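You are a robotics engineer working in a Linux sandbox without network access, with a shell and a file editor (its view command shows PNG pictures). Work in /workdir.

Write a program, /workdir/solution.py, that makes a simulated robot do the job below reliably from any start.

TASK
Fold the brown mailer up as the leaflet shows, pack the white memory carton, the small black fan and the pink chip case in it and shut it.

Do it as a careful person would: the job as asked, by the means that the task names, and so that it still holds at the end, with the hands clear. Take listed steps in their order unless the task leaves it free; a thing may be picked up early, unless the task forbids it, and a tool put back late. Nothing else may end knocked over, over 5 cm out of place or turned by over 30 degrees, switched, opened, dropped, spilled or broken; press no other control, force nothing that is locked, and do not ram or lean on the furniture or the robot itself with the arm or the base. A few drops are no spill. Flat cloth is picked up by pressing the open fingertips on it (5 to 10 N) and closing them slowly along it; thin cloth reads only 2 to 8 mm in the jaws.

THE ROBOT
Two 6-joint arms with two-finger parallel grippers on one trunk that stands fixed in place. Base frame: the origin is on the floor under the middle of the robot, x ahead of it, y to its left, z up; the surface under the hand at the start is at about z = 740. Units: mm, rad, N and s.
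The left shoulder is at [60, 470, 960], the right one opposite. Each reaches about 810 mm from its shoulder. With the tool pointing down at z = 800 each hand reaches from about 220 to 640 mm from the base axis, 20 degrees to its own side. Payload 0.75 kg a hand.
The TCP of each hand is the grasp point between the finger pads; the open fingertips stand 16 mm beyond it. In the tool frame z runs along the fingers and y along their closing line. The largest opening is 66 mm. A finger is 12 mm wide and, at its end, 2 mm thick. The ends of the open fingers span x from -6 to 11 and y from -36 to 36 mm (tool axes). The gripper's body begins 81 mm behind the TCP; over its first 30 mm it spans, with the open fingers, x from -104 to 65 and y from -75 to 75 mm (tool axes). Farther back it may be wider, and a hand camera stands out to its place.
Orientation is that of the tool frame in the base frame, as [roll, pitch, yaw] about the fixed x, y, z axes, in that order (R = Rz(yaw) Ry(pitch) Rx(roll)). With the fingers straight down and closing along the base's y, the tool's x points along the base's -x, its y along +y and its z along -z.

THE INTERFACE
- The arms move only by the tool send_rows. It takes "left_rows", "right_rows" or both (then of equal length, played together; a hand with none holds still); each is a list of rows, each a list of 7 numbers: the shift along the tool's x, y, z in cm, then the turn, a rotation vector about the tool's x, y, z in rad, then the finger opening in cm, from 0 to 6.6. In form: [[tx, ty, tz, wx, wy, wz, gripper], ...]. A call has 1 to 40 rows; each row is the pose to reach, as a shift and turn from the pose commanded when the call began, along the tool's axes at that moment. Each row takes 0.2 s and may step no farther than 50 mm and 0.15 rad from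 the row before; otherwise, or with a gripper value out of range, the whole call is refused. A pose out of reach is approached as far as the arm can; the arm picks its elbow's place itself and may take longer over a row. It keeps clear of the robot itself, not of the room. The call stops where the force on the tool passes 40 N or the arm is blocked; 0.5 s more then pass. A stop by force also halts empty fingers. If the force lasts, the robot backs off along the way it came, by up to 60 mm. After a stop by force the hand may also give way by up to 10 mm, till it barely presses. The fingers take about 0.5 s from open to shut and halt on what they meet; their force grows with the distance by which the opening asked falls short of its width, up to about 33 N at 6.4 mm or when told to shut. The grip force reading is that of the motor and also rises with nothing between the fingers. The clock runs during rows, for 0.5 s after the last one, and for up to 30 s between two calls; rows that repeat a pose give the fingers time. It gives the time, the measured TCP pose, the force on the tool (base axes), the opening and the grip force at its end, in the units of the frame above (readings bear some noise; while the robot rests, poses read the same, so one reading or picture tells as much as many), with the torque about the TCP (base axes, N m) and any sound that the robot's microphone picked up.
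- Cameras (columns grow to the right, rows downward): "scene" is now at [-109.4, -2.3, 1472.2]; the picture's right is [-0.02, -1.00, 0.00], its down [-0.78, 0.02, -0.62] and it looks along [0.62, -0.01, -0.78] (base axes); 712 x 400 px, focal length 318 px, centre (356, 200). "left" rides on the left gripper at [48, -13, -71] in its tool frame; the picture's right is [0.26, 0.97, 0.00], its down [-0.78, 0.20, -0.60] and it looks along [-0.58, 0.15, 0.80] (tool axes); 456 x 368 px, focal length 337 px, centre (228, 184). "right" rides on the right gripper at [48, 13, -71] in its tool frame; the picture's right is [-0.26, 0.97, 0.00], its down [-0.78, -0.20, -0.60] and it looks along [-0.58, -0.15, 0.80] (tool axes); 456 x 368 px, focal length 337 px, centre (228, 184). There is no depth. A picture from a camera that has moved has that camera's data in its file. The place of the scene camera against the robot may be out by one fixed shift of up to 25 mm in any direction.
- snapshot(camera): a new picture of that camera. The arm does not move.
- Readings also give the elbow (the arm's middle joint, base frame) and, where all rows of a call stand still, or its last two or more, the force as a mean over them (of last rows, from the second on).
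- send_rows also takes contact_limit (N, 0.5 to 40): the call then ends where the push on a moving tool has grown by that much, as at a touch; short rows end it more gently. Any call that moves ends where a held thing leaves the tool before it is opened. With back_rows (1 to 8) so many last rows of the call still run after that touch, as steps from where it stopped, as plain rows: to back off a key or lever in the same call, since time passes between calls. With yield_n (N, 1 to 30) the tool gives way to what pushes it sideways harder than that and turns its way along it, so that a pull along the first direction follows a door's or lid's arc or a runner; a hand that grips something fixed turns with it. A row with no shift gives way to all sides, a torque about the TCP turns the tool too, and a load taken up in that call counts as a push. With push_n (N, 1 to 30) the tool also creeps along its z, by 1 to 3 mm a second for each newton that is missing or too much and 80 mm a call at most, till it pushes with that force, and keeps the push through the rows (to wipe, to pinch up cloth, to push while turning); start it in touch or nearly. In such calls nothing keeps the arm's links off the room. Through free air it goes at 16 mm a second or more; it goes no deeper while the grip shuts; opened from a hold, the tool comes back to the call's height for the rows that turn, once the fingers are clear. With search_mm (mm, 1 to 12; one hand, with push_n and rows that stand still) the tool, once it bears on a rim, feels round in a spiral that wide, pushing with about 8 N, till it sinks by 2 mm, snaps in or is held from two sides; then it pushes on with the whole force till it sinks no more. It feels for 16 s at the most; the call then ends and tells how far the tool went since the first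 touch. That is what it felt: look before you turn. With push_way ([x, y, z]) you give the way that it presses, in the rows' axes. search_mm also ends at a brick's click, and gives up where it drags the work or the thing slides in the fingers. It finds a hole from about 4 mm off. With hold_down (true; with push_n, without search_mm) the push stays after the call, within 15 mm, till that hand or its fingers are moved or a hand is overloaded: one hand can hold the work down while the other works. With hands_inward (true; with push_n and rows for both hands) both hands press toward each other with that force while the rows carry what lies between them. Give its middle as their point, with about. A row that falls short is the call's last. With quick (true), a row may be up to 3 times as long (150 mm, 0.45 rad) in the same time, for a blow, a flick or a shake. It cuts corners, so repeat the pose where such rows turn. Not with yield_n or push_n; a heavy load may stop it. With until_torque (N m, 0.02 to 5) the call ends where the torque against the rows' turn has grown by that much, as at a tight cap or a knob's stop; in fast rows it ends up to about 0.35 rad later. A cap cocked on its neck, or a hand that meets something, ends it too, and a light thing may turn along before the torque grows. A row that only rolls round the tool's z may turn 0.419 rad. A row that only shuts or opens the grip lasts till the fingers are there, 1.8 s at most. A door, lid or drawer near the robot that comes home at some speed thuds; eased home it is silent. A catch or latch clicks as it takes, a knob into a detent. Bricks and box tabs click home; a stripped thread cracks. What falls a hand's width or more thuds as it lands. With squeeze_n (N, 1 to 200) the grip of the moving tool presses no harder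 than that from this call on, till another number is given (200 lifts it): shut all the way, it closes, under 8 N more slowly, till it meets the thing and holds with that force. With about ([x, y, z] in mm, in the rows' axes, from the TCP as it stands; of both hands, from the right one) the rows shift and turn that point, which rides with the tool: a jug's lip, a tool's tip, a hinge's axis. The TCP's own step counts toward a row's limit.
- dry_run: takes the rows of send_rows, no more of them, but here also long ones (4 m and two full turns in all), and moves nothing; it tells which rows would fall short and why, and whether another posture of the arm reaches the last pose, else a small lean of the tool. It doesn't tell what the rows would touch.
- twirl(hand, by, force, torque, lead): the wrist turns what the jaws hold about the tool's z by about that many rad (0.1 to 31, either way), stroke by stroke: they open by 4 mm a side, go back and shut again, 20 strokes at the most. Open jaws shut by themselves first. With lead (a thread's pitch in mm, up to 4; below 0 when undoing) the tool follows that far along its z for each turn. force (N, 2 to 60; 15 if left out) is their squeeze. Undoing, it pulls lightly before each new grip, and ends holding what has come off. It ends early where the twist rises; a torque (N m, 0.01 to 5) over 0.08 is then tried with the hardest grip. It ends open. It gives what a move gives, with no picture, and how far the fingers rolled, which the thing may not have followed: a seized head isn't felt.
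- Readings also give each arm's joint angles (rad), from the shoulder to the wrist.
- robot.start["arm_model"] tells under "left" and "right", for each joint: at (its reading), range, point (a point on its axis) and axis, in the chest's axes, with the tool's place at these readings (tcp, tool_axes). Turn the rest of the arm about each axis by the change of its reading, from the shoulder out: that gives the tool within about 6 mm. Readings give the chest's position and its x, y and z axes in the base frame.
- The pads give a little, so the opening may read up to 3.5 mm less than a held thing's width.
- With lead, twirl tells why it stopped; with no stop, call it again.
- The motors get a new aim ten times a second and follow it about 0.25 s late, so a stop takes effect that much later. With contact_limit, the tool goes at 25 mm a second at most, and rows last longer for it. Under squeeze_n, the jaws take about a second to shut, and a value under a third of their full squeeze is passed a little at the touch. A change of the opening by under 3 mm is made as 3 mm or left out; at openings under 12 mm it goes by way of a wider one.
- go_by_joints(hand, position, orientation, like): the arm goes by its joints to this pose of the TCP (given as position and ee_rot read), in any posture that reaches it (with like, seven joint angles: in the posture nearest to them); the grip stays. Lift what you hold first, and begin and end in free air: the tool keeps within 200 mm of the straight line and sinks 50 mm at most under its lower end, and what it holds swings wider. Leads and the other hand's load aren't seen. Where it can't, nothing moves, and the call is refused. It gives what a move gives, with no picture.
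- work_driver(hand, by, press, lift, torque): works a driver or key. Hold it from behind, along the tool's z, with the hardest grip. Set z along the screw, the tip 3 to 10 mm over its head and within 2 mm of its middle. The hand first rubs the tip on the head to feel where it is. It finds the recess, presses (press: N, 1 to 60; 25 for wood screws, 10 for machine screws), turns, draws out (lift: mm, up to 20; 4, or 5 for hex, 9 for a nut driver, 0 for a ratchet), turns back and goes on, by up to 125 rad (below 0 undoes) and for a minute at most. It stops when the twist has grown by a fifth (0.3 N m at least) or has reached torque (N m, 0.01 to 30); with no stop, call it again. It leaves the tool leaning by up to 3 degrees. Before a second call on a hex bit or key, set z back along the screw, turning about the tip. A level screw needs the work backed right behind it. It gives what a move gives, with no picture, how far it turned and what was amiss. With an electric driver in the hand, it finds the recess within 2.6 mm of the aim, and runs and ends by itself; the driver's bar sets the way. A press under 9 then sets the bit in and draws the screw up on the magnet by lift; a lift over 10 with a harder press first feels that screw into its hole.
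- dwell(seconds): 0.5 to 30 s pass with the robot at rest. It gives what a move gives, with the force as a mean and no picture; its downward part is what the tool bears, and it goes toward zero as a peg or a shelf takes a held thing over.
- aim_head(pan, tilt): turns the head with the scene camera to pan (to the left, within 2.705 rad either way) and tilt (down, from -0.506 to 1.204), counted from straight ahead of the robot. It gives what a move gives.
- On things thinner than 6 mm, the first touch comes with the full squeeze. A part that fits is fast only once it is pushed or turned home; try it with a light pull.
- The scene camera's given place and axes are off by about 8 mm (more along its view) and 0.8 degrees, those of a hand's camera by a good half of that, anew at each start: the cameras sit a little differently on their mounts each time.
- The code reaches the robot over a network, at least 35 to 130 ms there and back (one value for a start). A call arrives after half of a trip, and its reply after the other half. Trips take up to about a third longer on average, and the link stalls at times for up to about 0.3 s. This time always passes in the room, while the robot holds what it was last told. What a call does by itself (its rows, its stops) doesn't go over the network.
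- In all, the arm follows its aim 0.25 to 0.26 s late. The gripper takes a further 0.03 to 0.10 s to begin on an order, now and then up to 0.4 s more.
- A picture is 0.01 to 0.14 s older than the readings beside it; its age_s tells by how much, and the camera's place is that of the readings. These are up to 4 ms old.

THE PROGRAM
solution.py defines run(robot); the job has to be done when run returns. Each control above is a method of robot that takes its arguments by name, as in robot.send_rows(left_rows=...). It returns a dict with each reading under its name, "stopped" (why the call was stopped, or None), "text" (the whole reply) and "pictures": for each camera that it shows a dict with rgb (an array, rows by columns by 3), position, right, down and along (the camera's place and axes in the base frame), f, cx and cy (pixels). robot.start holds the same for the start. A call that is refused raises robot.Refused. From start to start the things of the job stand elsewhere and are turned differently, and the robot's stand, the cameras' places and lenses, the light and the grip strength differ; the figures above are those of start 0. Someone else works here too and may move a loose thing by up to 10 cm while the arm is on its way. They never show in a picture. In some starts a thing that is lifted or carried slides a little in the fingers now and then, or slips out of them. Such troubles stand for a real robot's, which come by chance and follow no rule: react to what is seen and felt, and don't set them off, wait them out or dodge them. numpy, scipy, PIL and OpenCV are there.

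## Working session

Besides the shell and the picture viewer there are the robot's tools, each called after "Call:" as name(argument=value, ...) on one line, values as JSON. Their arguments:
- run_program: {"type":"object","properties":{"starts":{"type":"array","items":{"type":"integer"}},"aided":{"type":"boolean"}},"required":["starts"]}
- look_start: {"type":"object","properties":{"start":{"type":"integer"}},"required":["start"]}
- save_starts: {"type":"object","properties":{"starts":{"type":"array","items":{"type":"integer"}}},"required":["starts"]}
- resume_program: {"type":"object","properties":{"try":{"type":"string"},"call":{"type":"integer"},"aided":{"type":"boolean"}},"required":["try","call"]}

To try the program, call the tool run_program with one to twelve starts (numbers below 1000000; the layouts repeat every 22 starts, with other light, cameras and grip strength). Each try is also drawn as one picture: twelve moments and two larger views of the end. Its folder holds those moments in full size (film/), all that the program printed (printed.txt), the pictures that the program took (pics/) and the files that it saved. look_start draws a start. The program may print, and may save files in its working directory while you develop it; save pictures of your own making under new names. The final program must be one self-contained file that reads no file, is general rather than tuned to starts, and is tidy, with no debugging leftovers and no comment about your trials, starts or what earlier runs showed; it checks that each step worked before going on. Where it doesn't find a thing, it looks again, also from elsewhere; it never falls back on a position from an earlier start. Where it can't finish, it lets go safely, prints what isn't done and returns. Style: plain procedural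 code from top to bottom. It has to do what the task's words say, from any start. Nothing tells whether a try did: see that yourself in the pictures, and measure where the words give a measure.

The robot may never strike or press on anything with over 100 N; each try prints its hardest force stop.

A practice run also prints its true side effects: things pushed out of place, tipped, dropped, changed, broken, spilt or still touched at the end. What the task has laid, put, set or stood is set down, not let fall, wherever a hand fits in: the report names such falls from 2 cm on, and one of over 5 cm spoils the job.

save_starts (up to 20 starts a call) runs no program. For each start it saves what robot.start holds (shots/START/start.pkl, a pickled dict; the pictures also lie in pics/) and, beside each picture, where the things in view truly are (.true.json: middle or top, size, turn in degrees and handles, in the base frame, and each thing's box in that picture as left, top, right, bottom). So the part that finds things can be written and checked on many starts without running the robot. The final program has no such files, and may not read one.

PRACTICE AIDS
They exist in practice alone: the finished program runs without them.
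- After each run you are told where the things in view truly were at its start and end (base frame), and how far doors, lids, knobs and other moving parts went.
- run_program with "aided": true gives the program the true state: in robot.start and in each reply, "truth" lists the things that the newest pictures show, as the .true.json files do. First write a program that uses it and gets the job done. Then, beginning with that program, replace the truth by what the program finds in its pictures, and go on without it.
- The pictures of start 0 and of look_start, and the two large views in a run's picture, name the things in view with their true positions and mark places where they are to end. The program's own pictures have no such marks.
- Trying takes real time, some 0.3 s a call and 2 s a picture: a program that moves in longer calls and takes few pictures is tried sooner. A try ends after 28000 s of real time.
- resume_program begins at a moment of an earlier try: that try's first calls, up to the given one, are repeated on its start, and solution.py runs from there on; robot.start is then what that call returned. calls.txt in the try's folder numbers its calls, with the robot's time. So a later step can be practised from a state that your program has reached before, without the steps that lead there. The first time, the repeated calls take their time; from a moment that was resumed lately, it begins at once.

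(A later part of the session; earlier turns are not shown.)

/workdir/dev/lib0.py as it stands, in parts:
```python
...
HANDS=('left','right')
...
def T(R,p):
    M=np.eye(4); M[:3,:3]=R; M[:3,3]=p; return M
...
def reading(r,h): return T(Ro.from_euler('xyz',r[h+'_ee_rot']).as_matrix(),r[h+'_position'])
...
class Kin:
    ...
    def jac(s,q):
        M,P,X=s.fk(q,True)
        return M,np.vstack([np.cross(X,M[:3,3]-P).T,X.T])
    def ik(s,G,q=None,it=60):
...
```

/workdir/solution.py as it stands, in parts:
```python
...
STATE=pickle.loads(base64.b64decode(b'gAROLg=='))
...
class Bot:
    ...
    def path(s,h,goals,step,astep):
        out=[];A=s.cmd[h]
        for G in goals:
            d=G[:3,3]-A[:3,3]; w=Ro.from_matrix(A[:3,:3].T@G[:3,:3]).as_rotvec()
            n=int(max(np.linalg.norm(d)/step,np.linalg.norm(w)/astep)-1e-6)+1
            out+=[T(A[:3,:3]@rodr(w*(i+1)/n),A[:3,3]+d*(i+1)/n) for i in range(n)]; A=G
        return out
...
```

```bash
cd /workdir; cat runs/017*/out.txt | head -5; python3 - <<'E'
import pickle,numpy as np,glob
np.set_printoptions(precision=2,suppress=True,linewidth=200)
D=pickle.load(open(glob.glob('runs/017*')[0]+'/D.pkl','rb'))
for k,a,t,d in D:
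    if k==1: print(a,t,np.degrees(d['left'][1]-d['left'][0]),np.degrees(d['right'][1]-d['right'][0]),d['left'][3])
for k in range(3):
  for h in ('left','right'):
    R=[x for x in D if x[0]==k]; e=lambda i:np.degrees(R[i][3][h][1]-R[i][3][h][0])
    print(k,h,R[0][3][h][0],'mid',(e(8)+e(20))/2,'band',np.abs(e(8)-e(20))/2)
E
```

```text
0.0 39.3 [-0.09 -0.55 -0.13  0.19  0.32  0.2 ] [ 0.11 -0.35  0.09  0.04  0.07  0.1 ] [-5.7, 8.0, 0.9]
0.5 40.0 [-0.14 -0.1  -0.45 -0.23 -0.11 -0.12] [-0.24  0.08 -0.32 -0.1  -0.48 -0.38] [2.1, -3.1, 1.5]
1.0 40.8 [-0.15  0.42 -0.33 -0.11 -0.17 -0.46] [-0.08  0.64 -0.37 -0.17 -0.41 -0.11] [3.7, -3.7, -1.3]
1.5 41.5 [-0.27  0.89 -0.53  0.15 -0.15 -0.46] [-0.09  1.1  -0.39 -0.23 -0.33 -0.02] [4.7, -5.3, -2.0]
2.0 42.3 [-0.28  1.37 -0.22  0.04 -0.44 -0.32] [-0.05  1.49 -0.42 -0.3  -0.29  0.18] [5.6, -6.7, -3.3]
2.5 43.0 [-0.28  1.58 -0.28  0.11 -0.32 -0.45] [-0.09  1.49 -0.39 -0.27 -0.31 -0.2 ] [5.5, -7.1, -4.5]
3.0 43.8 [-0.17  1.59 -0.33 -0.04 -0.12 -0.41] [-0.04  1.47 -0.51 -0.47 -0.16  0.16] [4.6, -5.9, -4.1]
3.5 44.5 [-0.15  1.63 -0.53 -0.29 -0.07 -0.06] [-0.1   1.36 -0.43 -0.16 -0.35 -0.31] [5.2, -7.9, -3.5]
4.0 45.3 [-0.12  1.61 -0.4  -0.35 -0.12 -0.47] [-0.16  1.5  -0.56 -0.17  0.   -0.09] [5.5, -8.0, -3.8]
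3.5 46.0 [ 0.15  1.02  0.23  0.03  0.01 -0.08] [ 0.32  1.02 -0.08  0.03  0.48  0.54] [1.9, -4.2, -1.8]
3.0 46.8 [-0.08  0.53  0.06  0.49  0.48 -0.25] [0.13 0.5  0.4  0.33 0.19 0.04] [-1.6, 2.5, -2.2]
2.5 47.6 [ 0.13  0.1   0.23  0.31  0.3  -0.1 ] [ 0.22 -0.    0.08  0.05  0.6   0.15] [-1.8, 3.4, -0.8]
2.0 48.3 [ 0.11 -0.54  0.45  0.38  0.37  0.09] [ 0.12 -0.44  0.23  0.35  0.48  0.27] [-3.1, 4.7, 1.2]
1.5 49.1 [ 0.12 -0.96  0.47  0.33  0.16  0.22] [ 0.31 -0.59  0.37  0.07  0.09  0.35] [-3.9, 5.1, 1.9]
1.0 49.9 [ 0.16 -0.77  0.16  0.28  0.58  0.13] [ 0.21 -0.67  0.54 -0.02  0.01  0.16] [-5.3, 6.6, 1.8]
0.5 50.9 [ 0.11 -0.87  0.33  0.44  0.27 -0.1 ] [ 0.17 -0.49  0.27 -0.05  0.2   0.24] [-5.0, 5.3, 2.2]
0.0 51.8 [ 0.12 -0.7   0.22  0.43  0.43 -0.22] [ 0.25 -0.44  0.24 -0.03  0.21  0.29] [-6.0, 6.8, 2.1]
-0.5 52.6 [ 0.06 -0.74  0.22  0.54  0.44  0.05] [ 0.03 -0.52  0.4   0.47  0.21  0.03] [-4.7, 6.4, 2.0]
-1.0 53.3 [ 0.17 -0.78  0.24  0.37  0.06 -0.06] [ 0.08 -0.47  0.08  0.45  0.57  0.07] [-2.7, 1.9, 1.5]
-1.5 54.1 [ 0.14 -0.77  0.3   0.47  0.28 -0.27] [ 0.04 -0.42  0.15  0.5   0.62 -0.16] [-5.4, 6.8, 1.7]
-2.0 54.8 [ 0.16 -0.64  0.14  0.34  0.67  0.18] [ 0.17 -0.45  0.1   0.36  0.75 -0.06] [-5.0, 6.7, 1.3]
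-2 55.6 [ 0.12 -0.64  0.15  0.42  0.56  0.12] [ 0.12 -0.43  0.08  0.14  0.5  -0.09] [-6.2, 6.5, 1.9]
-2 56.4 [ 0.11 -0.62  0.09  0.43  0.6   0.1 ] [ 0.13 -0.43  0.04  0.14  0.53 -0.08] [-5.5, 5.7, 2.0]
-2 57.1 [ 0.08 -0.58  0.03  0.43  0.61  0.07] [ 0.13 -0.45  0.09  0.1   0.39 -0.05] [-5.3, 6.0, 1.2]
-2 57.9 [ 0.08 -0.55 -0.01  0.43  0.63  0.06] [ 0.13 -0.44  0.07  0.1   0.4  -0.05] [-4.9, 6.5, 2.4]
1 58.8 [-0.16  1.87 -0.78 -0.1   0.07 -0.24] [-0.04  1.69 -0.64 -0.35 -0.11 -0.21] [5.1, -7.9, -3.3]
1 59.6 [-0.09  1.85 -0.72 -0.06  0.2  -0.2 ] [ 0.05  1.5  -0.42 -0.34 -0.14 -0.12] [6.2, -8.6, -3.8]
1 60.3 [-0.08  1.81 -0.68 -0.06  0.19 -0.19] [ 0.04  1.53 -0.47 -0.3  -0.02 -0.15] [5.8, -7.6, -4.1]
-2 61.3 [ 0.19 -0.82  0.48  0.5   0.31  0.  ] [ 0.22 -0.41  0.16  0.32  0.53  0.08] [-5.2, 5.8, 2.5]
-2 62.0 [ 0.08 -0.71  0.38  0.39  0.23 -0.05] [ 0.21 -0.37  0.12  0.29  0.42 -0.03] [-4.6, 7.2, 1.3]
-2 62.8 [ 0.07 -0.68  0.29  0.4   0.28 -0.07] [ 0.2  -0.34  0.07  0.29  0.44 -0.03] [-5.8, 6.3, 1.4]
-1.5 63.7 [-0.24 -0.16 -0.21  0.27 -0.29 -0.67] [-0.2   0.18 -0.47  0.18  0.11 -0.27] [0.8, -1.1, 0.0]
-1.0 64.5 [-0.26  0.26 -0.27  0.24 -0.24 -0.46] [-0.22  0.65 -0.4   0.02 -0.28 -0.14] [3.3, -3.5, -1.1]
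-0.5 65.2 [-0.26  0.79 -0.16 -0.01 -0.5  -0.21] [-0.25  1.17 -0.59  0.03  0.15 -0.47] [3.6, -5.7, -1.8]
0.0 66.0 [-0.22  1.32 -0.17  0.02 -0.34 -0.6 ] [-0.24  1.54 -0.35 -0.05 -0.22 -0.3 ] [4.9, -3.8, -3.2]
0.5 66.8 [-0.23  1.62 -0.21  0.14 -0.42 -0.65] [-0.25  1.67 -0.56 -0.19 -0.12 -0.11] [6.1, -7.9, -3.9]
1.0 67.5 [-0.13  1.59 -0.33 -0.27 -0.32 -0.23] [-0.18  1.58 -0.48 -0.27 -0.18 -0.33] [5.7, -8.5, -3.3]
1.5 68.3 [-0.22  1.72 -0.42 -0.17 -0.23 -0.24] [-0.02  1.53 -0.34 -0.45 -0.44 -0.01] [6.1, -8.1, -4.1]
2.0 69.0 [-0.21  1.68 -0.48 -0.09 -0.11 -0.65] [-0.19  1.46 -0.25  0.03 -0.64 -0.2 ] [6.3, -8.0, -2.8]
2.5 69.8 [-0.17  1.83 -0.69  0.01 -0.02 -0.63] [-0.18  1.44 -0.3   0.01 -0.55 -0.32] [5.0, -7.9, -3.8]
3.0 70.5 [-0.22  1.69 -0.47 -0.03 -0.08 -0.4 ] [-0.18  1.57 -0.56 -0.19  0.01 -0.29] [5.4, -8.1, -3.2]
0 left [0.74 0.14 2.15 0.   0.85 0.74] mid [-0.09  0.    0.    0.5  -0.   -0.46] band [0.31 0.83 0.22 0.14 0.46 0.28]
0 right [0.62 0.06 2.27 0.   0.81 0.62] mid [ 0.04  0.19 -0.12 -0.49  0.15  0.15] band [0.19 0.9  0.43 0.24 0.44 0.25]
1 left [ 0.96  0.58  1.5  -0.09  1.01 -0.57] mid [ 0.02  0.48 -0.13 -0.01  0.27 -0.14] band [0.14 1.12 0.27 0.35 0.4  0.32]
1 right [0.3  0.36 1.82 0.   0.97 0.3 ] mid [ 0.01  0.52 -0.23  0.1   0.37 -0.07] band [0.16 0.98 0.33 0.27 0.37 0.02]
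2 left [ 0.9   0.68  1.47  0.43  0.45 -0.65] mid [-0.03  0.57 -0.11  0.29  0.34 -0.36] band [0.14 1.2  0.13 0.25 0.56 0.1 ]
2 right [ 0.11 -0.4   2.53  0.    1.01  0.1 ] mid [ 0.06 -0.18  0.12  0.4  -0.21 -0.09] band [0.12 0.56 0.42 0.38 0.34 0.05]
```

```bash
cd /workdir; cat > tmp/k.py <<'E'
exec(open('/workdir/dev/lib0.py').read())
import glob
for run,s in (('015',6),('016',6),('005_start6',6),('005_start3',3),('004',0)):
    L=pickle.load(open(glob.glob(f'/workdir/runs/{run}*')[0]+'/log.pkl','rb')); st=pickle.load(open(f'/workdir/shots/{s}/start.pkl','rb'))
    for h in HANDS:
        K=Kin(st,h); A=[];Tq=[];Q=[];Dq=[];qp=None;last=np.zeros(6)
        for t,c,d in L:
            if h+'_force' not in d: continue
            q=K.ik(reading(d,h),np.array(d[h+'_joint angles'])[J])[0]; qc=K.ik(c[h],q)[0]
            Jc=K.jac(q)[1]; tau=Jc.T@np.r_[np.array(d[h+'_force'])/1000,d[h+'_moment']]
            if np.abs(qc-q).max()<.1 and qp is not None and np.abs(q-qp).max()>.002: A.append(q-qc); Tq.append(tau); Q.append(q); Dq.append(q-qp)
            qp=q
        A,Tq,Q,Dq=map(np.array,(A,Tq,Q,Dq))
        if len(A)<8: continue
        o=[]
        for j in range(6):
            X=np.c_[A[:,j],np.ones(len(A)),Q[:,1]]; c=np.linalg.lstsq(X,Tq[:,j],rcond=None)[0]; o.append((c[0],np.std(X@c-Tq[:,j])))
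        print(run,h,len(A),'k',np.array(o)[:,0],'res',np.array(o)[:,1])
        if run[:3] in('004','005'):
            for j in range(6):
                ok=np.abs(Dq[:,j])>.02; sg=np.sign(Dq[ok,j]); X=np.c_[np.ones(ok.sum()),Q[ok,1],-sg,-sg*Q[ok,1]] if j==1 else np.c_[np.ones(ok.sum()),-sg]
                c=np.linalg.lstsq(X,np.degrees(A[ok,j]),rcond=None)[0]; print('   j',j,ok.sum(),c,np.std(X@c-np.degrees(A[ok,j])).round(2))
E
python3 tmp/k.py
```

```text
015 left 38 k [124.98  80.79 245.95  41.6   83.5    6.  ] res [0.27 1.23 0.76 0.17 0.78 0.04]
015 right 13 k [105.57 255.22 219.31  65.37  25.28  16.85] res [0.4  0.92 0.53 0.2  0.82 0.05]
016 left 38 k [ 89.26  44.97 188.79  13.24  64.71   3.89] res [0.35 0.98 0.99 0.16 0.81 0.05]
005_start6 left 27 k [ 14.32  -6.34 143.64  -0.46 -84.89  -0.13] res [0.59 0.54 1.82 0.19 1.48 0.04]
   j 0 24 [-0.09  0.06] 0.21
   j 1 26 [0.05 0.65 0.72 0.7 ] 0.33
   j 2 26 [-0.03  0.28] 0.4
   j 3 26 [0.3  0.13] 0.3
   j 4 25 [0.14 0.18] 0.34
   j 5 27 [-0.3   0.15] 0.3
005_start6 right 27 k [ 101.44  -28.72  190.74    3.19 -104.14    0.31] res [0.61 0.73 2.01 0.18 1.64 0.03]
   j 0 26 [-0.04  0.16] 0.1
   j 1 25 [-0.06  1.17  1.29 -0.35] 0.38
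   j 2 27 [-0.21  0.19] 0.36
   j 3 26 [-0.58  0.19] 0.24
   j 4 27 [0.13 0.09] 0.27
   j 5 25 [0.15 0.24] 0.19
005_start3 left 29 k [ 15.71  -1.26 192.06  -0.15 -64.28   0.86] res [0.37 0.67 1.65 0.15 1.36 0.03]
   j 0 25 [0.04 0.15] 0.24
   j 1 19 [0.09 0.61 0.8  0.38] 0.21
   j 2 23 [-0.05  0.22] 0.38
   j 3 26 [0.16 0.14] 0.4
   j 4 26 [0.06 0.13] 0.27
   j 5 26 [-0.09  0.27] 0.3
004 left 15 k [ 39.    -1.49 127.02  12.16 -80.94   3.2 ] res [0.33 0.52 1.6  0.13 1.1  0.02]
   j 0 11 [0.04 0.1 ] 0.19
   j 1 11 [0.14 1.24 0.38 1.77] 0.38
   j 2 11 [-0.17  0.35] 0.5
   j 3 9 [-0.08  0.17] 0.29
   j 4 11 [0.18 0.16] 0.34
   j 5 14 [-0.06  0.2 ] 0.24
```

```bash
cd /workdir; mkdir -p src; cat > src/a_core.py <<'E'
"""Fold the brown mailer, pack the carton, the fan and the chip case in it, and shut it."""
import cv2
import numpy as np
from scipy.ndimage import map_coordinates
from scipy.optimize import least_squares
from scipy.spatial.transform import Rotation

HANDS = ('left', 'right')
TABLE = 740.
X, Y, Z = np.eye(3)
DOWN = np.diag([-1., 1, -1])
TIP = np.array([3., 0, 16])
JOINTS = [0, 1, 3, 4, 5, 6]
STIFFNESS = np.array([125., 260, 230, 42, 60, 17])

ARM = {}
NOW = {}


class GiveUp(Exception):
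    """A step cannot be done."""


# ---------------------------------------------------------------- poses

def unit(v):
    return np.asarray(v, float) / np.linalg.norm(v)


def spin(vector):
    return cv2.Rodrigues(np.asarray(vector, float))[0]


def turn(axis, degrees):
    return spin(unit(axis) * np.radians(degrees))


def turn_vector(R):
    return Rotation.from_matrix(R).as_rotvec()


def pose(R, p):
    M = np.eye(4)
    M[:3, :3], M[:3, 3] = R, p
    return M


def inverse(M):
    return pose(M[:3, :3].T, -M[:3, :3].T @ M[:3, 3])


def apply(M, points):
    return np.asarray(points, float) @ M[:3, :3].T + M[:3, 3]


def squared_up(R):
    U, _, V = np.linalg.svd(R)
    return U @ V


def heading(M):
    return np.degrees(np.arctan2(M[1, 0], M[0, 0]))


def wrapped(degrees):
    return (degrees + 180) % 360 - 180


def lean(azimuth, tilt, yaw):
    """Fingers down and closing along the y axis turned by yaw, then tilted to point toward the azimuth."""
    return turn(turn(Z, azimuth)[:, 1], -tilt) @ turn(Z, yaw) @ DOWN


def at(R, p, point=TIP):
    """The tool pose that puts a point of the tool at p."""
    return pose(R, np.asarray(p, float) - R @ np.asarray(point, float))


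# ---------------------------------------------------------------- kinematics

def chain(hand, q):
    arm, A, points, axes = ARM[hand], np.eye(4), [], []
    for point, axis, angle in zip(arm['points'], arm['axes'], q - arm['zero']):
        points.append(A[:3, :3] @ point + A[:3, 3])
        axes.append(A[:3, :3] @ axis)
        R = spin(axis * angle)
        A = A @ pose(R, point - R @ point)
    return A @ arm['tool'], np.array(points), np.array(axes)


def forward(hand, q):
    return chain(hand, q)[0]


def jacobian(hand, q):
    M, points, axes = chain(hand, q)
    return M, np.vstack([np.cross(axes, M[:3, 3] - points).T, axes.T])


def solve(hand, goal, q, margin=.03):
    """Joint angles near q for a pose, and how far they miss it (mm)."""
    low, high = ARM[hand]['range'].T
    for _ in range(40):
        M, J = jacobian(hand, q)
        J[3:] *= 200
        error = np.r_[goal[:3, 3] - M[:3, 3], 200 * turn_vector(goal[:3, :3] @ M[:3, :3].T)]
        if np.linalg.norm(error) < .03:
            break
        step = np.linalg.solve(J.T @ J + 25 * np.eye(6), J.T @ error)
        q = np.clip(q + step * min(1, .3 / np.abs(step).max()), low + margin, high - margin)
    return q, np.linalg.norm(error)


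def joints(hand):
    return ARM[hand]['q'] + ARM[hand]['offset']


def tool(hand):
    return forward(hand, joints(hand))


def tip(hand, point=TIP):
    return apply(tool(hand), point)


# ---------------------------------------------------------------- moving

def take_readings(reply):
    NOW['reply'] = reply
    for hand in HANDS:
        arm = ARM[hand]
        arm['read'] = pose(Rotation.from_euler('xyz', reply[hand + '_ee_rot']).as_matrix(), reply[hand + '_position'])
        arm['q'] = solve(hand, arm['read'], np.array(reply[hand + '_joint angles'])[JOINTS], -.1)[0]
        arm['width'] = reply[hand + '_gripper_width']


def connect(robot, start):
    NOW.update(robot=robot)
    for hand in HANDS:
        model = start['arm_model'][hand]
        chest = np.array(start['chest position']).round(-1)
        ARM[hand] = dict(
            zero=np.array(model['at'])[JOINTS], range=np.array(model['range'])[JOINTS],
            points=np.array(model['point'])[JOINTS] + chest, axes=[unit(model['axis'][j]) for j in JOINTS],
            tool=pose(squared_up(np.array(model['tool_axes']).T), np.array(model['tcp']) + chest),
            offset=np.zeros(6), bias=np.zeros(6), way=np.zeros(6), grip=66.)
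    take_readings(start)
    for arm in ARM.values():
        arm['command'] = arm['read']


def lead(hand, q, way, push):
    """How far the command must lead the joints against their sag, their friction and a force at the fingertips."""
    sag = np.radians([0, .05 + .8 * q[1], -.1, 0, .1, 0])
    friction = np.radians([.14, .8 + .5 * q[1], .3, .2, .22, .2])
    M, J = jacobian(hand, q)
    torque = J.T @ np.r_[push, np.cross(M[:3, :3] @ TIP, push)] / 1000
    return friction * way - sag + ARM[hand]['bias'] + torque / STIFFNESS


def between(A, B, share):
    R = A[:3, :3] @ spin(turn_vector(A[:3, :3].T @ B[:3, :3]) * share)
    return at(R, apply(A, TIP) * (1 - share) + apply(B, TIP) * share)


def steps_between(A, B, step):
    far = np.linalg.norm(apply(A, TIP) - apply(B, TIP)) / step
    return int(max(far, np.linalg.norm(turn_vector(A[:3, :3].T @ B[:3, :3])) / min(.11, step / 120))) + 1


def send(commands, **options):
    """Play lists of commanded poses, 40 rows at a time; False if the robot stopped early."""
    for first in range(0, max(map(len, commands.values())), 40):
        rows = {}
        for hand, poses in commands.items():
            back = inverse(ARM[hand]['command'])
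            rows[hand + '_rows'] = [
                [*map(float, (back @ M)[:3, 3] / 10), *map(float, turn_vector((back @ M)[:3, :3])),
                 float(ARM[hand]['grip'] / 10)] for M in poses[first:first + 40]]
        reply = NOW['robot'].send_rows(**rows, **options)
        take_readings(reply)
        lost = bool(reply['stopped']) or 'short' in reply['text']
        for hand, poses in commands.items():
            ARM[hand]['command'] = ARM[hand]['read'] if lost else poses[first:first + 40][-1]
        if lost:
            return False
    return True


def in_small_steps(commands):
    """Put rows between commanded poses that lie too far apart for one row."""
    hands = list(commands)
    result = {hand: [] for hand in hands}
    last = {hand: ARM[hand]['command'] for hand in hands}
    for row in zip(*commands.values()):
        count = 1 + int(max(max(np.linalg.norm(M[:3, 3] - last[hand][:3, 3]) / 45,
                                np.linalg.norm(turn_vector(M[:3, :3] @ last[hand][:3, :3].T)) / .14)
                            for hand, M in zip(hands, row)))
        for hand, M in zip(hands, row):
            result[hand] += [between(last[hand], M, (i + 1) / count) for i in range(count)]
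            last[hand] = M
    return result


def travel(paths, step=25., push=None, rest=1, **options):
    """Lead the true tools of one or both hands through equally many poses, from where they are."""
    poses = {hand: [tool(hand)] for hand in paths}
    for goals in zip(*paths.values()):
        count = max(steps_between(poses[hand][-1], goal, step) for hand, goal in zip(paths, goals))
        for hand, goal in zip(paths, goals):
            poses[hand] += [between(poses[hand][-1], goal, (i + 1) / count) for i in range(count)]
    commands = {}
    for hand in paths:
        arm, q, commands[hand] = ARM[hand], joints(hand), []
        force = np.asarray((push or {}).get(hand, np.zeros(3)), float)
        for goal in poses[hand][1:]:
            last, (q, miss) = q, solve(hand, goal, q)
            if miss > 8:
                raise GiveUp('a place is out of reach of the %s hand' % hand)
            arm['way'] = np.clip(arm['way'] + (q - last) / np.radians(.12), -1, 1)
            commands[hand].append(forward(hand, q - arm['offset'] + lead(hand, q, arm['way'], force)))
        commands[hand] += commands[hand][-1:] * rest
        arm['aim'] = q
    return send(in_small_steps(commands), **options)


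def move(hand, path, grip=None, push=None, **options):
    if grip is not None:
        ARM[hand]['grip'] = grip
    return travel({hand: path if isinstance(path, list) else [path]},
                  push=None if push is None else {hand: push}, **options)


def place(hand, path, tolerance=1., tries=4, **options):
    """Move through free air and correct until the fingertips are at the last pose."""
    goal = path[-1] if isinstance(path, list) else path
    move(hand, path, **options)
    for _ in range(tries):
        if np.linalg.norm(tip(hand) - apply(goal, TIP)) < tolerance:
            break
        arm = ARM[hand]
        arm['bias'] = np.clip(arm['bias'] + .5 * (arm['aim'] - joints(hand)), -.015, .015)
        move(hand, goal, rest=0)
    return np.linalg.norm(tip(hand) - apply(goal, TIP))


def set_grip(hand, width, rest=1, **options):
    ARM[hand]['grip'] = width
    return send({hand: [ARM[hand]['command']] * rest}, **options)
E
cat > dev/dbg.py <<'E'

# ======== dev harness
import pickle, copy
np.set_printoptions(precision=1,suppress=True,linewidth=220)
DBG=dict(n=0,S={},log=[],truth=[],A={})
OFF6={'left':np.radians([-0.7,0.02,-0.28,3.23,-0.63,-0.36]),'right':np.radians([-0.23,-0.22,0.06,0.69,0.08,-3.04])}
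def say(*a): print(DBG['n'],*a,file=DBG['out'],flush=True)
class Spy:
    def __init__(s,r): s.r=r; s.start=r.start; s.Refused=r.Refused
    def __getattr__(s,k):
        def f(**kw):
            keep(); r=getattr(s.r,k)(**kw); DBG['n']+=1; note(r)
            if r.get('stopped') or 'short' in r['text']: say('STOP',r.get('stopped'),[l[:200] for l in r['text'].split('\n') if 'short' in l])
            return r
        return f
def note(r):
    if r.get('truth'):
        DBG['truth']=r['truth']; DBG['A']={t['name'][13:]:t['now'] for t in r['truth'] if 'now' in t and t['name'].startswith('brown')}
        for t in r['truth']:
            if t['name']=='brown mailer': DBG['B']=pose(turn(Z,t['yaw']+90),[t['centre'][0],t['centre'][1],740]); DBG['m']=t
def keep():
    DBG['S'][DBG['n']]=pickle.dumps((ARM,{k:v for k,v in NOW.items() if k not in('robot','reply')}))
def mark(name): keep(); DBG['S']['@%d'%DBG['n']]=DBG['S'][DBG['n']]; say('MARK',name)
def st(h,tag='',point=TIP):
    B=NOW.get('box',DBG.get('B')); r=NOW['reply']; m=DBG['m']
    A={''.join(w[0] if w not in('wing','wall','top') else w[:2] for w in k.split()):round(v) if abs(v)>5 else v for k,v in DBG['A'].items() if abs(v)>.6}
    say(tag,h[0],apply(inverse(B),tip(h,point)),'g',r[h+'_gripper_width'],r[h+'_grasp_force'],'F',(np.array(r[h+'_force'])@B[:3,:3]).round(0),str(A).replace("'",''),apply(inverse(B),m['centre']).round(0),round(wrapped(m['yaw']+90-heading(B))),m['tilt'],*[l for l in r['text'].split('\n') if not l.startswith(('left_','right_','t:','chest','head','left joints','right joints','stops so'))])
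def snap(c='scene'): return NOW['robot'].snapshot(camera=c)['pictures'][c]
def begin(robot):
    DBG['out']=open('out.txt','w'); note(robot.start); robot=Spy(robot)
    if STATE:
        DBG['n']=STATE[0]; a,n=pickle.loads(STATE[1]); ARM.update(a); NOW.update(n); NOW['robot']=robot; NOW['reply']=robot.start
        if 'left_position' in robot.start: take_readings(robot.start)
    else: connect(robot,robot.start)
    return robot
def run(robot):
    robot=begin(robot)
    try: main(robot)
    except GiveUp as e: say('GIVEUP',e); print('GIVEUP',e)
    finally: keep(); pickle.dump(DBG['S'],open('states.pkl','wb'))
E
cat > dev/mk.py <<'E'
# mk.py files... [@run:call]: build solution.py (dev), with the state at that call embedded
import sys,pickle,glob,base64,os
S=None; src=''
for a in sys.argv[1:]:
    if a[0]=='@':
        r,n=a[1:].split(':'); L=pickle.load(open(glob.glob(f'/workdir/runs/{r}_*')[0]+'/states.pkl','rb')); S=(int(n),L.get('@'+n,L[int(n)]))
    else: src+=open((glob.glob(f'/workdir/src/{a}*.py')+glob.glob(f'/workdir/dev/{a}.py'))[0]).read()+'\n'
open('/workdir/solution.py','w').write(src+'import base64\nSTATE=pickle.loads(base64.b64decode(%r))\n'%base64.b64encode(pickle.dumps(S)))
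E
cat > dev/p1.py <<'E'
def bx(R,p,point=TIP): return NOW['box']@at(R,p,point)
def bv(v): return NOW['box'][:3,:3]@np.asarray(v,float)
def btip(h,point=TIP): return apply(inverse(NOW['box']),tip(h,point))
def sync(): NOW['box']=DBG['B']
def press(h,R,p,F,grip,point=TIP,high=90):
    p=np.array(p,float)
    place(h,[bx(R,p+Z*high,point),bx(R,p+Z*8,point)],grip=grip,squeeze_n=200)
    move(h,bx(R,p,point),step=6,push=-Z*F); st(h,'pressed',point)
def drag(h,x,y,yaw,uv=(0,30)):
    sync(); G=pose(turn(Z,yaw),[x,y,740]); R=lean(0,0,0); p=np.r_[uv,2.6]
    press(h,R,p,15,66,high=50); goal=G@at(R,p)
    F=7*unit(goal[:3,3]-tool(h)[:3,3])-Z*15
    move(h,goal,step=8,push=F); st(h,'dragged')
    move(h,pose(np.eye(3),Z*60)@tool(h)); sync(); st(h,'up'); say(NOW['box'][:3,3],heading(NOW['box']))
def low_finger(R,w=66): return np.array([3,-np.sign(R[2,1])*w/2,16])
def scoop(h,edge,az,yaw,L,tilt=5,sq=3,gap=2.5,step=8,top=40):
    R=lean(az,tilt,yaw); t=low_finger(R); n=turn(Z,az)[:,0]; e=np.r_[edge,0]-gap*n
    press(h,R,e-Z*.5,2,66,t)
    set_grip(h,0,squeeze_n=sq,rest=3); st(h,'closed',t)
    p=btip(h,t)
    move(h,[bx(R,p+Z*z+n*(z*.15+L-np.sqrt(L*L-z*z)),t) for z in np.arange(8,top+1,8)],step=step+1,push=bv(n*4)); st(h,'raised',t)
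    return R,t
E
cat > dev/e9.py <<'E'
def main(robot):
    for h in HANDS: ARM[h]['offset']=OFF6[h]
    travel(dict(right=[pose(DOWN,[300,-300,1000])],left=[pose(DOWN,[380,150,950])]))
    drag('left',400,70,0)
    move('left',bx(lean(0,0,0),[-60,90,140]))
    press('right',lean(90,30,90),[10,-70,2.6],20,66); sync(); mark('held')
    R,t=scoop('left',[-122,30],0,-90,63); snap(); mark('scooped')
E
python3 dev/mk.py a_ dbg p1 e9
```

```text
(no output)
```

Call:
run_program(starts=[6], aided=true)

```text
start 6: the program ran to its end; ended at 37 s after 19 calls; force stops 0; side effects: mailer is still touched; picture: runs/018_start6/film.png
truly, at the start (base frame, mm): brown mailer middle [341.0, 49.0, 741.0], turned -77.0 degrees; white memory carton middle [401.0, -261.0, 756.0], turned -85.0 degrees; brown mailer inside top [345.0, 50.0, 743.0], turned -77.0 degrees; small black fan middle [316.0, -269.0, 756.0], turned -81.0 degrees; pink chip case middle [482.0, -254.0, 756.0], turned -90.0 degrees; brown mailer front wall middle [253.0, 29.0, 741.0], turned to 0.0 degrees (shut 90.0, open 0.0); brown mailer left front ear middle [227.0, 148.0, 741.0], turned to -0.0 degrees (shut 90.0, open 0.0); brown mailer left outer wall middle [312.0, 176.0, 741.0], turned to -0.0 degrees (shut 90.0, open 0.0); brown mailer right front ear middle [280.0, -89.0, 741.0], turned to -0.0 degrees (shut 90.0, open 0.0); order board middle [401.0, -261.0, 744.0], turned -85.0 degrees; brown mailer back wall middle [429.0, 69.0, 741.0], turned to -0.0 degrees (shut 90.0, open 0.0); brown mailer right outer wall middle [369.0, -78.0, 741.0], turned to -0.0 degrees (shut 90.0, open 0.0); brown mailer left wall top middle [305.0, 210.0, 741.0], turned to 0.0 degrees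 (shut 90.0, open 0.0); brown mailer left back ear middle [401.0, 187.0, 741.0], turned to 0.0 degrees (shut 90.0, open 0.0); brown mailer right wall top middle [377.0, -112.0, 741.0], turned to 0.0 degrees (shut 90.0, open 0.0); brown mailer left inner wall middle [297.0, 243.0, 741.0], turned to 0.0 degrees (shut 90.0, open 0.0)
truly, at the end (base frame, mm): brown mailer middle [400.0, 69.0, 741.0], turned -82.0 degrees; white memory carton middle [401.0, -261.0, 756.0], turned -85.0 degrees; brown mailer inside top [404.0, 69.0, 743.0], turned -82.0 degrees; small black fan middle [316.0, -269.0, 756.0], turned -81.0 degrees; pink chip case middle [482.0, -254.0, 756.0], turned -90.0 degrees; brown mailer right outer wall middle [418.0, -60.0, 742.0], turned to 0.1 degrees (shut 90.0, open 0.0); brown mailer front wall middle [311.0, 57.0, 742.0], turned to 0.0 degrees (shut 90.0, open 0.0); brown mailer right wall top middle [422.0, -95.0, 742.0], turned to -0.0 degrees (shut 90.0, open 0.0); brown mailer right back ear middle [505.0, -39.0, 742.0], turned to 0.0 degrees (shut 90.0, open 0.0); brown mailer left front ear middle [295.0, 177.0, 742.0], turned to 0.0 degrees (shut 90.0, open 0.0); brown mailer right front ear middle [328.0, -63.0, 742.0], turned to 0.3 degrees (shut 90.0, open 0.0); brown mailer back wall middle [490.0, 81.0, 741.0], turned to 0.0 degrees (shut 90.0, open 0.0); brown mailer right inner wall middle [427.0, -129.0, 742.0], turned to 0.0 degrees (shut 90.0, open 0.0); brown mailer left outer wall middle [383.0, 198.0, 742.0], turned to 0.0 degrees (shut 90.0, open 0.0); brown mailer left wall top middle [378.0, 232.0, 742.0], turned to 0.0 degrees (shut 90.0, open 0.0); brown mailer right lid wing middle [593.0, -16.0, 742.0], turned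 to 0.0 degrees (shut 90.0, open 0.0)
truly, parts that move: brown mailer front wall turns from 90 (shut) to 0 (open) degrees: 0 at the start, 0 to 0.2 on the way, 0 at the end; brown mailer left front ear turns from 90 (shut) to 0 (open) degrees: -0 at the start, -0 to -0 on the way, 0 at the end; brown mailer left outer wall turns from 90 (shut) to 0 (open) degrees: -0 at the start, -0 to -0 on the way, 0 at the end; brown mailer right front ear turns from 90 (shut) to 0 (open) degrees: -0 at the start, -0 to 0.3 on the way, 0.3 at the end; brown mailer back wall turns from 90 (shut) to 0 (open) degrees: -0 at the start, -0 to -0 on the way, 0 at the end; brown mailer right outer wall turns from 90 (shut) to 0 (open) degrees: -0 at the start, -0 to 0.1 on the way, 0.1 at the end; brown mailer left wall top turns from 90 (shut) to 0 (open) degrees: 0 at the start, 0 to 0 on the way, 0 at the end; brown mailer left back ear turns from 90 (shut) to 0 (open) degrees: 0 at the start, 0 to 0 on the way, 0 at the end
```

```bash
cd /workdir; cat > o <<'E'
#!/bin/bash
d=$(ls -d /workdir/runs/${1}* | tail -1); echo $d; cut -c1-${W:-260} $d/out.txt
E
chmod +x o; ./o
```

```text
/workdir/runs/018_start6
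5 pressed l [-1.9 33.   3. ] g 65.1 0.1 F [-4.  9. 20.] {} [ 0. -0.  1.] 0 0
6 dragged l [70.4 38.5  2.4] g 65.9 0.0 F [-13.   5.  19.] {} [58.  4.  1.] -4 0
7 up l [ 9.2 34.6 59.5] g 65.9 0.2 F [ 0. -1. -4.] {} [0. 0. 1.] 0 0
7 [398.  68. 740.] 9.0
14 pressed r [  9.9 -72.1   6. ] g 65.9 0.1 F [-4. -5. 26.] {} [0. 0. 1.] 0 0
14 MARK held
16 pressed l [-124.6   30.1   -0.4] g 65.9 0.1 F [ 2. -2.  9.] {} [0. 0. 1.] 0 0
17 closed l [-131.    30.2   -1. ] g 50.3 1.7 F [-4.  1. 11.] {} [0. 0. 1.] 0 0
18 raised l [-103.    31.8   39.6] g 24.8 0.0 F [ 1. -3. -5.] {} [2. 1. 1.] -1 0
19 MARK scooped
```

```bash
cd /workdir; cat >> dev/p1.py <<'E'
def ready(h,d,push=(0,0,0),**o):
    arm=ARM[h]; q=joints(h); dq=np.linalg.solve(jacobian(h,q)[1],np.r_[d,0,0,0])
    arm['way']=np.clip(dq/np.radians(.03),-1,1)
    return send(in_small_steps({h:[forward(h,arm['q']+lead(h,q,arm['way'],np.array(push,float)))]}),**o)
E
cat > dev/e9.py <<'E'
def main(robot):
    h='left'
    for tilt,sq,dz in ((5,3,2),(5,3,8),(10,3,2),(10,5,8)):
        sync(); say('---',tilt,sq,dz)
        R=lean(0,tilt,-90); t=low_finger(R); n=X; e=np.array([-123.5,30,0])
        press(h,R,e,0,66,t,high=45)
        ready(h,Z); st(h,'ready',t)
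        set_grip(h,0,squeeze_n=sq,rest=2); st(h,'closed',t)
        p=btip(h,t)
        for z in np.arange(dz,17,dz):
            move(h,bx(R,p+Z*z+n*(z*.1),t),push=bv(n*4),rest=0); st(h,z,low_finger(R,ARM[h]['width']))
            if z>7 and DBG['A'].get('front wall',0)<2: break
        if DBG['A'].get('front wall',0)>4: mark('ok'); break
        move(h,bx(R,e+Z*45-n*10,t),grip=66,squeeze_n=200)
    snap()
E
python3 dev/mk.py a_ dbg p1 e9 @018:14
```

```text
(no output)
```

Call:
resume_program(try="018_start6", call=14, aided=true)

```text
start 6: the program ran to its end; ended at 79 s after 35 calls; force stops 0; side effects: mailer is still touched; picture: runs/019_start6/film.png
truly, at the start (base frame, mm): brown mailer middle [341.0, 49.0, 741.0], turned -77.0 degrees; white memory carton middle [401.0, -261.0, 756.0], turned -85.0 degrees; brown mailer inside top [345.0, 50.0, 743.0], turned -77.0 degrees; small black fan middle [316.0, -269.0, 756.0], turned -81.0 degrees; pink chip case middle [482.0, -254.0, 756.0], turned -90.0 degrees; brown mailer front wall middle [253.0, 29.0, 741.0], turned to 0.0 degrees (shut 90.0, open 0.0); brown mailer left front ear middle [227.0, 148.0, 741.0], turned to -0.0 degrees (shut 90.0, open 0.0); brown mailer left outer wall middle [312.0, 176.0, 741.0], turned to -0.0 degrees (shut 90.0, open 0.0); brown mailer right front ear middle [280.0, -89.0, 741.0], turned to -0.0 degrees (shut 90.0, open 0.0); order board middle [401.0, -261.0, 744.0], turned -85.0 degrees; brown mailer back wall middle [429.0, 69.0, 741.0], turned to -0.0 degrees (shut 90.0, open 0.0); brown mailer right outer wall middle [369.0, -78.0, 741.0], turned to -0.0 degrees (shut 90.0, open 0.0); brown mailer left wall top middle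 [305.0, 210.0, 741.0], turned to 0.0 degrees (shut 90.0, open 0.0); brown mailer left back ear middle [401.0, 187.0, 741.0], turned to 0.0 degrees (shut 90.0, open 0.0); brown mailer right wall top middle [377.0, -112.0, 741.0], turned to 0.0 degrees (shut 90.0, open 0.0); brown mailer left inner wall middle [297.0, 243.0, 741.0], turned to 0.0 degrees (shut 90.0, open 0.0)
truly, at the end (base frame, mm): brown mailer middle [402.0, 69.0, 741.0], turned -83.0 degrees; white memory carton middle [401.0, -261.0, 756.0], turned -85.0 degrees; brown mailer inside top [406.0, 70.0, 743.0], turned -83.0 degrees; small black fan middle [316.0, -269.0, 756.0], turned -81.0 degrees; pink chip case middle [482.0, -254.0, 756.0], turned -90.0 degrees; brown mailer right outer wall middle [418.0, -60.0, 741.0], turned to 0.0 degrees (shut 90.0, open 0.0); brown mailer front wall middle [312.0, 58.0, 742.0], turned to 0.0 degrees (shut 90.0, open 0.0); brown mailer right wall top middle [422.0, -94.0, 742.0], turned to -0.0 degrees (shut 90.0, open 0.0); brown mailer right back ear middle [505.0, -40.0, 742.0], turned to 0.0 degrees (shut 90.0, open 0.0); brown mailer right front ear middle [329.0, -62.0, 742.0], turned to 0.3 degrees (shut 90.0, open 0.0); brown mailer left front ear middle [298.0, 178.0, 742.0], turned to 0.0 degrees (shut 90.0, open 0.0); brown mailer back wall middle [492.0, 81.0, 741.0], turned to 0.0 degrees (shut 90.0, open 0.0); brown mailer right inner wall middle [427.0, -128.0, 742.0], turned to -0.0 degrees (shut 90.0, open 0.0); brown mailer left outer wall middle [386.0, 198.0, 742.0], turned to 0.2 degrees (shut 90.0, open 0.0); brown mailer right lid wing middle [594.0, -18.0, 742.0], turned to 0.0 degrees (shut 90.0, open 0.0); brown mailer left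 wall top middle [381.0, 233.0, 742.0], turned to -0.0 degrees (shut 90.0, open 0.0)
truly, parts that move: brown mailer front wall turns from 90 (shut) to 0 (open) degrees: 0 at the start, 0 to 6.6 on the way, 0 at the end; brown mailer left front ear turns from 90 (shut) to 0 (open) degrees: -0 at the start, -0 to -0 on the way, 0 at the end; brown mailer left outer wall turns from 90 (shut) to 0 (open) degrees: -0 at the start, -0 to 0.2 on the way, 0.2 at the end; brown mailer right front ear turns from 90 (shut) to 0 (open) degrees: -0 at the start, -0 to 0.3 on the way, 0.3 at the end; brown mailer back wall turns from 90 (shut) to 0 (open) degrees: -0 at the start, -0 to -0 on the way, 0 at the end; brown mailer right outer wall turns from 90 (shut) to 0 (open) degrees: -0 at the start, -0 to 0.1 on the way, 0 at the end; brown mailer left wall top turns from 90 (shut) to 0 (open) degrees: 0 at the start, 0 to 0 on the way, -0 at the end; brown mailer left back ear turns from 90 (shut) to 0 (open) degrees: 0 at the start, 0 to 0 on the way, 0 at the end
```

```bash
cd /workdir; ./o
```

```text
/workdir/runs/019_start6
14 --- 5 3 2
16 pressed l [-123.5   30.6    0.8] g 65.9 0.1 F [-2.  8.  4.] {} [0. 0. 1.] 0 0
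17 ready l [-123.8   30.4    0.6] g 65.9 0.0 F [ 3. -7. -5.] {} [0. 0. 1.] 0 0
18 closed l [-130.3   30.6    1.7] g 44.8 2.8 F [-5.  1. -4.] {fwa: 1.3} [ 1. -0.  1.] -1 0
19 2 l [-119.4   30.8    2.7] g 44.8 2.8 F [-2. -9. -5.] {fwa: 1.4} [ 1. -0.  1.] -1 0
20 4 l [-119.    31.2    3.5] g 44.8 3.3 F [-3. -8. -6.] {fwa: 2.3} [ 1. -0.  1.] -1 0
21 6 l [-107.1   33.7    8.4] g 34.0 0.0 F [ 2. -5. -5.] {fwa: 0.9} [ 1. -0.  1.] -1 0
22 8 l [-102.    33.5   10.7] g 22.2 0.1 F [-0.  1. -5.] {fwa: 0.9} [ 1. -0.  1.] -1 0
23 --- 5 3 8
25 pressed l [-124.3   31.2   -0.2] g 65.9 0.1 F [-1.  4.  2.] {fwa: 0.9} [0. 0. 1.] 0 0
26 ready l [-124.4   30.3   -0.3] g 65.9 0.0 F [ 2. -4. -6.] {fwa: 0.9} [0. 0. 1.] 0 0
27 closed l [-130.    30.5    0.1] g 46.2 1.8 F [-2. -3. -5.] {fwa: 1.6} [ 1. -0.  1.] 0 0
28 8 l [-118.6   32.     6.3] g 46.2 2.0 F [ -2. -10.  -6.] {fwa: 7} [2. 1. 1.] 0 0
29 16 l [-105.2   31.8   19.1] g 32.6 0.1 F [ 1. -3. -4.] {} [2. 1. 1.] -1 0
30 --- 10 3 2
34 pressed l [-123.6   28.9    1.2] g 65.5 0.1 F [-1.  3.  3.] {} [ 0. -0.  1.] 1 0
35 ready l [-124.    29.1    1.2] g 65.5 0.2 F [ 2. -4. -5.] {} [ 0. -0.  1.] 1 0
36 closed l [-124.9   28.3    2.4] g 0.0 1.0 F [ 1. -5. -4.] {} [ 0. -0.  1.] 1 0
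37 2 l [-87.4  29.9   9.5] g 0.0 0.3 F [-0. -0. -5.] {} [ 0. -0.  1.] 1 0
38 4 l [-86.5  30.1  11.8] g 0.0 1.0 F [-0. -0. -6.] {} [ 0. -0.  1.] 1 0
39 6 l [-86.4  29.6  14.5] g 0.0 0.8 F [ 2. -5. -5.] {} [ 0. -0.  1.] 1 0
40 8 l [-87.1  30.2  15.5] g 0.0 0.9 F [ 1. -5. -5.] {} [ 0. -0.  1.] 1 0
41 --- 10 5 8
44 pressed l [-123.1   31.    -0.1] g 65.9 0.1 F [-2.  3.  5.] {} [-0.  0.  1.] 0 0
45 ready l [-123.4   31.2   -0.2] g 65.9 0.1 F [-0.  1. -5.] {} [-0.  0.  1.] 0 0
46 closed l [-124.3   30.5    1.3] g 5.9 0.1 F [-0.  0. -3.] {} [ 1. -0.  1.] -1 0
47 8 l [-84.   30.4  15.6] g 0.0 7.5 F [ 1. -8. -6.] {} [ 1. -0.  1.] -1 0
```

```bash
cd /workdir; cat > dev/e9.py <<'E'
def main(robot):
    h='left'
    for tilt,sq,k in ((4,3,1.),(4,3,2.),(4,5,1.)):
        sync(); say('---',tilt,sq,k)
        R=lean(0,tilt,-90); t=low_finger(R); n=X; e=np.array([-123.5,30,0])
        press(h,R,e,1,66,t,high=45)
        ready(h,Z); st(h,'ready',t)
        set_grip(h,0,squeeze_n=sq,rest=2); st(h,'closed',t)
        p=btip(h,t)
        for z in (4,8,12,16,22,30):
            move(h,bx(R,p+Z*z+n*(min(z,10)*k+z*z/120),t),push=bv(n*4),rest=0); st(h,z,low_finger(R,ARM[h]['width']))
            if z>7 and DBG['A'].get('front wall',0)<2: break
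        if DBG['A'].get('front wall',0)>4: mark('ok'); break
        move(h,bx(R,e+Z*45-n*10,t),grip=66,squeeze_n=200)
    else: return
    snap()
    move(h,bx(R,btip(h)-X*5+Z*0),grip=66,squeeze_n=200); st(h,'open')
    move(h,bx(R,[-135,30,75],t)); move(h,bx(R,[-135,30,12],t)); st(h,'low')
    for a in (60,90,110,130,150,170):
        path=[bx(R,[-59-50*np.cos(np.radians(x))-2*np.sin(np.radians(x)),30,1+50*np.sin(np.radians(x))-2*np.cos(np.radians(x))],t) for x in range(10 if a==60 else 30,a+1,10)]
        move(h,path,step=15); st(h,a,t)
        move(h,path[::-1]+[bx(R,[-125,30,30],t)],step=20); st(h,'back',t)
    snap()
E
python3 dev/mk.py a_ dbg p1 e9 @018:14
```

```text
(no output)
```

Call:
resume_program(try="018_start6", call=14, aided=true)

```text
start 6: the program ran to its end; ended at 112 s after 49 calls; force stops 1, the hardest at 40 N; side effects: none; picture: runs/020_start6/film.png
truly, at the start (base frame, mm): brown mailer middle [341.0, 49.0, 741.0], turned -77.0 degrees; white memory carton middle [401.0, -261.0, 756.0], turned -85.0 degrees; brown mailer inside top [345.0, 50.0, 743.0], turned -77.0 degrees; small black fan middle [316.0, -269.0, 756.0], turned -81.0 degrees; pink chip case middle [482.0, -254.0, 756.0], turned -90.0 degrees; brown mailer front wall middle [253.0, 29.0, 741.0], turned to 0.0 degrees (shut 90.0, open 0.0); brown mailer left front ear middle [227.0, 148.0, 741.0], turned to -0.0 degrees (shut 90.0, open 0.0); brown mailer left outer wall middle [312.0, 176.0, 741.0], turned to -0.0 degrees (shut 90.0, open 0.0); brown mailer right front ear middle [280.0, -89.0, 741.0], turned to -0.0 degrees (shut 90.0, open 0.0); order board middle [401.0, -261.0, 744.0], turned -85.0 degrees; brown mailer back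 wall middle [429.0, 69.0, 741.0], turned to -0.0 degrees (shut 90.0, open 0.0); brown mailer right outer wall middle [369.0, -78.0, 741.0], turned to -0.0 degrees (shut 90.0, open 0.0); brown mailer left wall top middle [305.0, 210.0, 741.0], turned to 0.0 degrees (shut 90.0, open 0.0); brown mailer left back ear middle [401.0, 187.0, 741.0], turned to 0.0 degrees (shut 90.0, open 0.0); brown mailer right wall top middle [377.0, -112.0, 741.0], turned to 0.0 degrees (shut 90.0, open 0.0); brown mailer left inner wall middle [297.0, 243.0, 741.0], turned to 0.0 degrees (shut 90.0, open 0.0)
truly, at the end (base frame, mm): brown mailer middle [431.0, 58.0, 741.0], turned -90.0 degrees; white memory carton middle [401.0, -261.0, 756.0], turned -85.0 degrees; brown mailer inside top [435.0, 58.0, 743.0], turned -90.0 degrees; small black fan middle [316.0, -269.0, 756.0], turned -81.0 degrees; pink chip case middle [482.0, -254.0, 756.0], turned -90.0 degrees; brown mailer right outer wall middle [431.0, -72.0, 742.0], turned to 0.0 degrees (shut 90.0, open 0.0); brown mailer front wall middle [341.0, 58.0, 743.0], turned to 3.0 degrees (shut 90.0, open 0.0); brown mailer right wall top middle [431.0, -107.0, 742.0], turned to -0.1 degrees (shut 90.0, open 0.0); brown mailer left front ear middle [342.0, 179.0, 743.0], turned to 0.0 degrees (shut 90.0, open 0.0); brown mailer right front ear middle [342.0, -63.0, 743.0], turned to 0.2 degrees (shut 90.0, open 0.0); brown mailer back wall middle [522.0, 58.0, 741.0], turned to -0.0 degrees (shut 90.0, open 0.0); brown mailer right inner wall middle [431.0, -141.0, 742.0], turned to -0.0 degrees (shut 90.0, open 0.0); brown mailer left outer wall middle [432.0, 188.0, 742.0], turned to 0.2 degrees (shut 90.0, open 0.0); brown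 mailer right lid wing middle [611.0, -53.0, 742.0], turned to 0.0 degrees (shut 90.0, open 0.0); brown mailer left wall top middle [432.0, 223.0, 742.0], turned to -0.2 degrees (shut 90.0, open 0.0); brown mailer lid middle [611.0, 58.0, 741.0], turned to 0.0 degrees (shut 90.0, open 0.0)
truly, parts that move: brown mailer front wall turns from 90 (shut) to 0 (open) degrees: 0 at the start, 0 to 19.5 on the way, 3 at the end; brown mailer left front ear turns from 90 (shut) to 0 (open) degrees: -0 at the start, -0 to -0 on the way, 0 at the end; brown mailer left outer wall turns from 90 (shut) to 0 (open) degrees: -0 at the start, -0 to 0.8 on the way, 0.2 at the end; brown mailer right front ear turns from 90 (shut) to 0 (open) degrees: -0 at the start, -0 to 0.3 on the way, 0.2 at the end; brown mailer back wall turns from 90 (shut) to 0 (open) degrees: -0 at the start, -0 to 0.1 on the way, -0 at the end; brown mailer right outer wall turns from 90 (shut) to 0 (open) degrees: -0 at the start, -0 to 0.2 on the way, 0 at the end; brown mailer left wall top turns from 90 (shut) to 0 (open) degrees: 0 at the start, -0.2 to 0 on the way, -0.2 at the end; brown mailer left back ear turns from 90 (shut) to 0 (open) degrees: 0 at the start, 0 to 0 on the way, 0 at the end
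```

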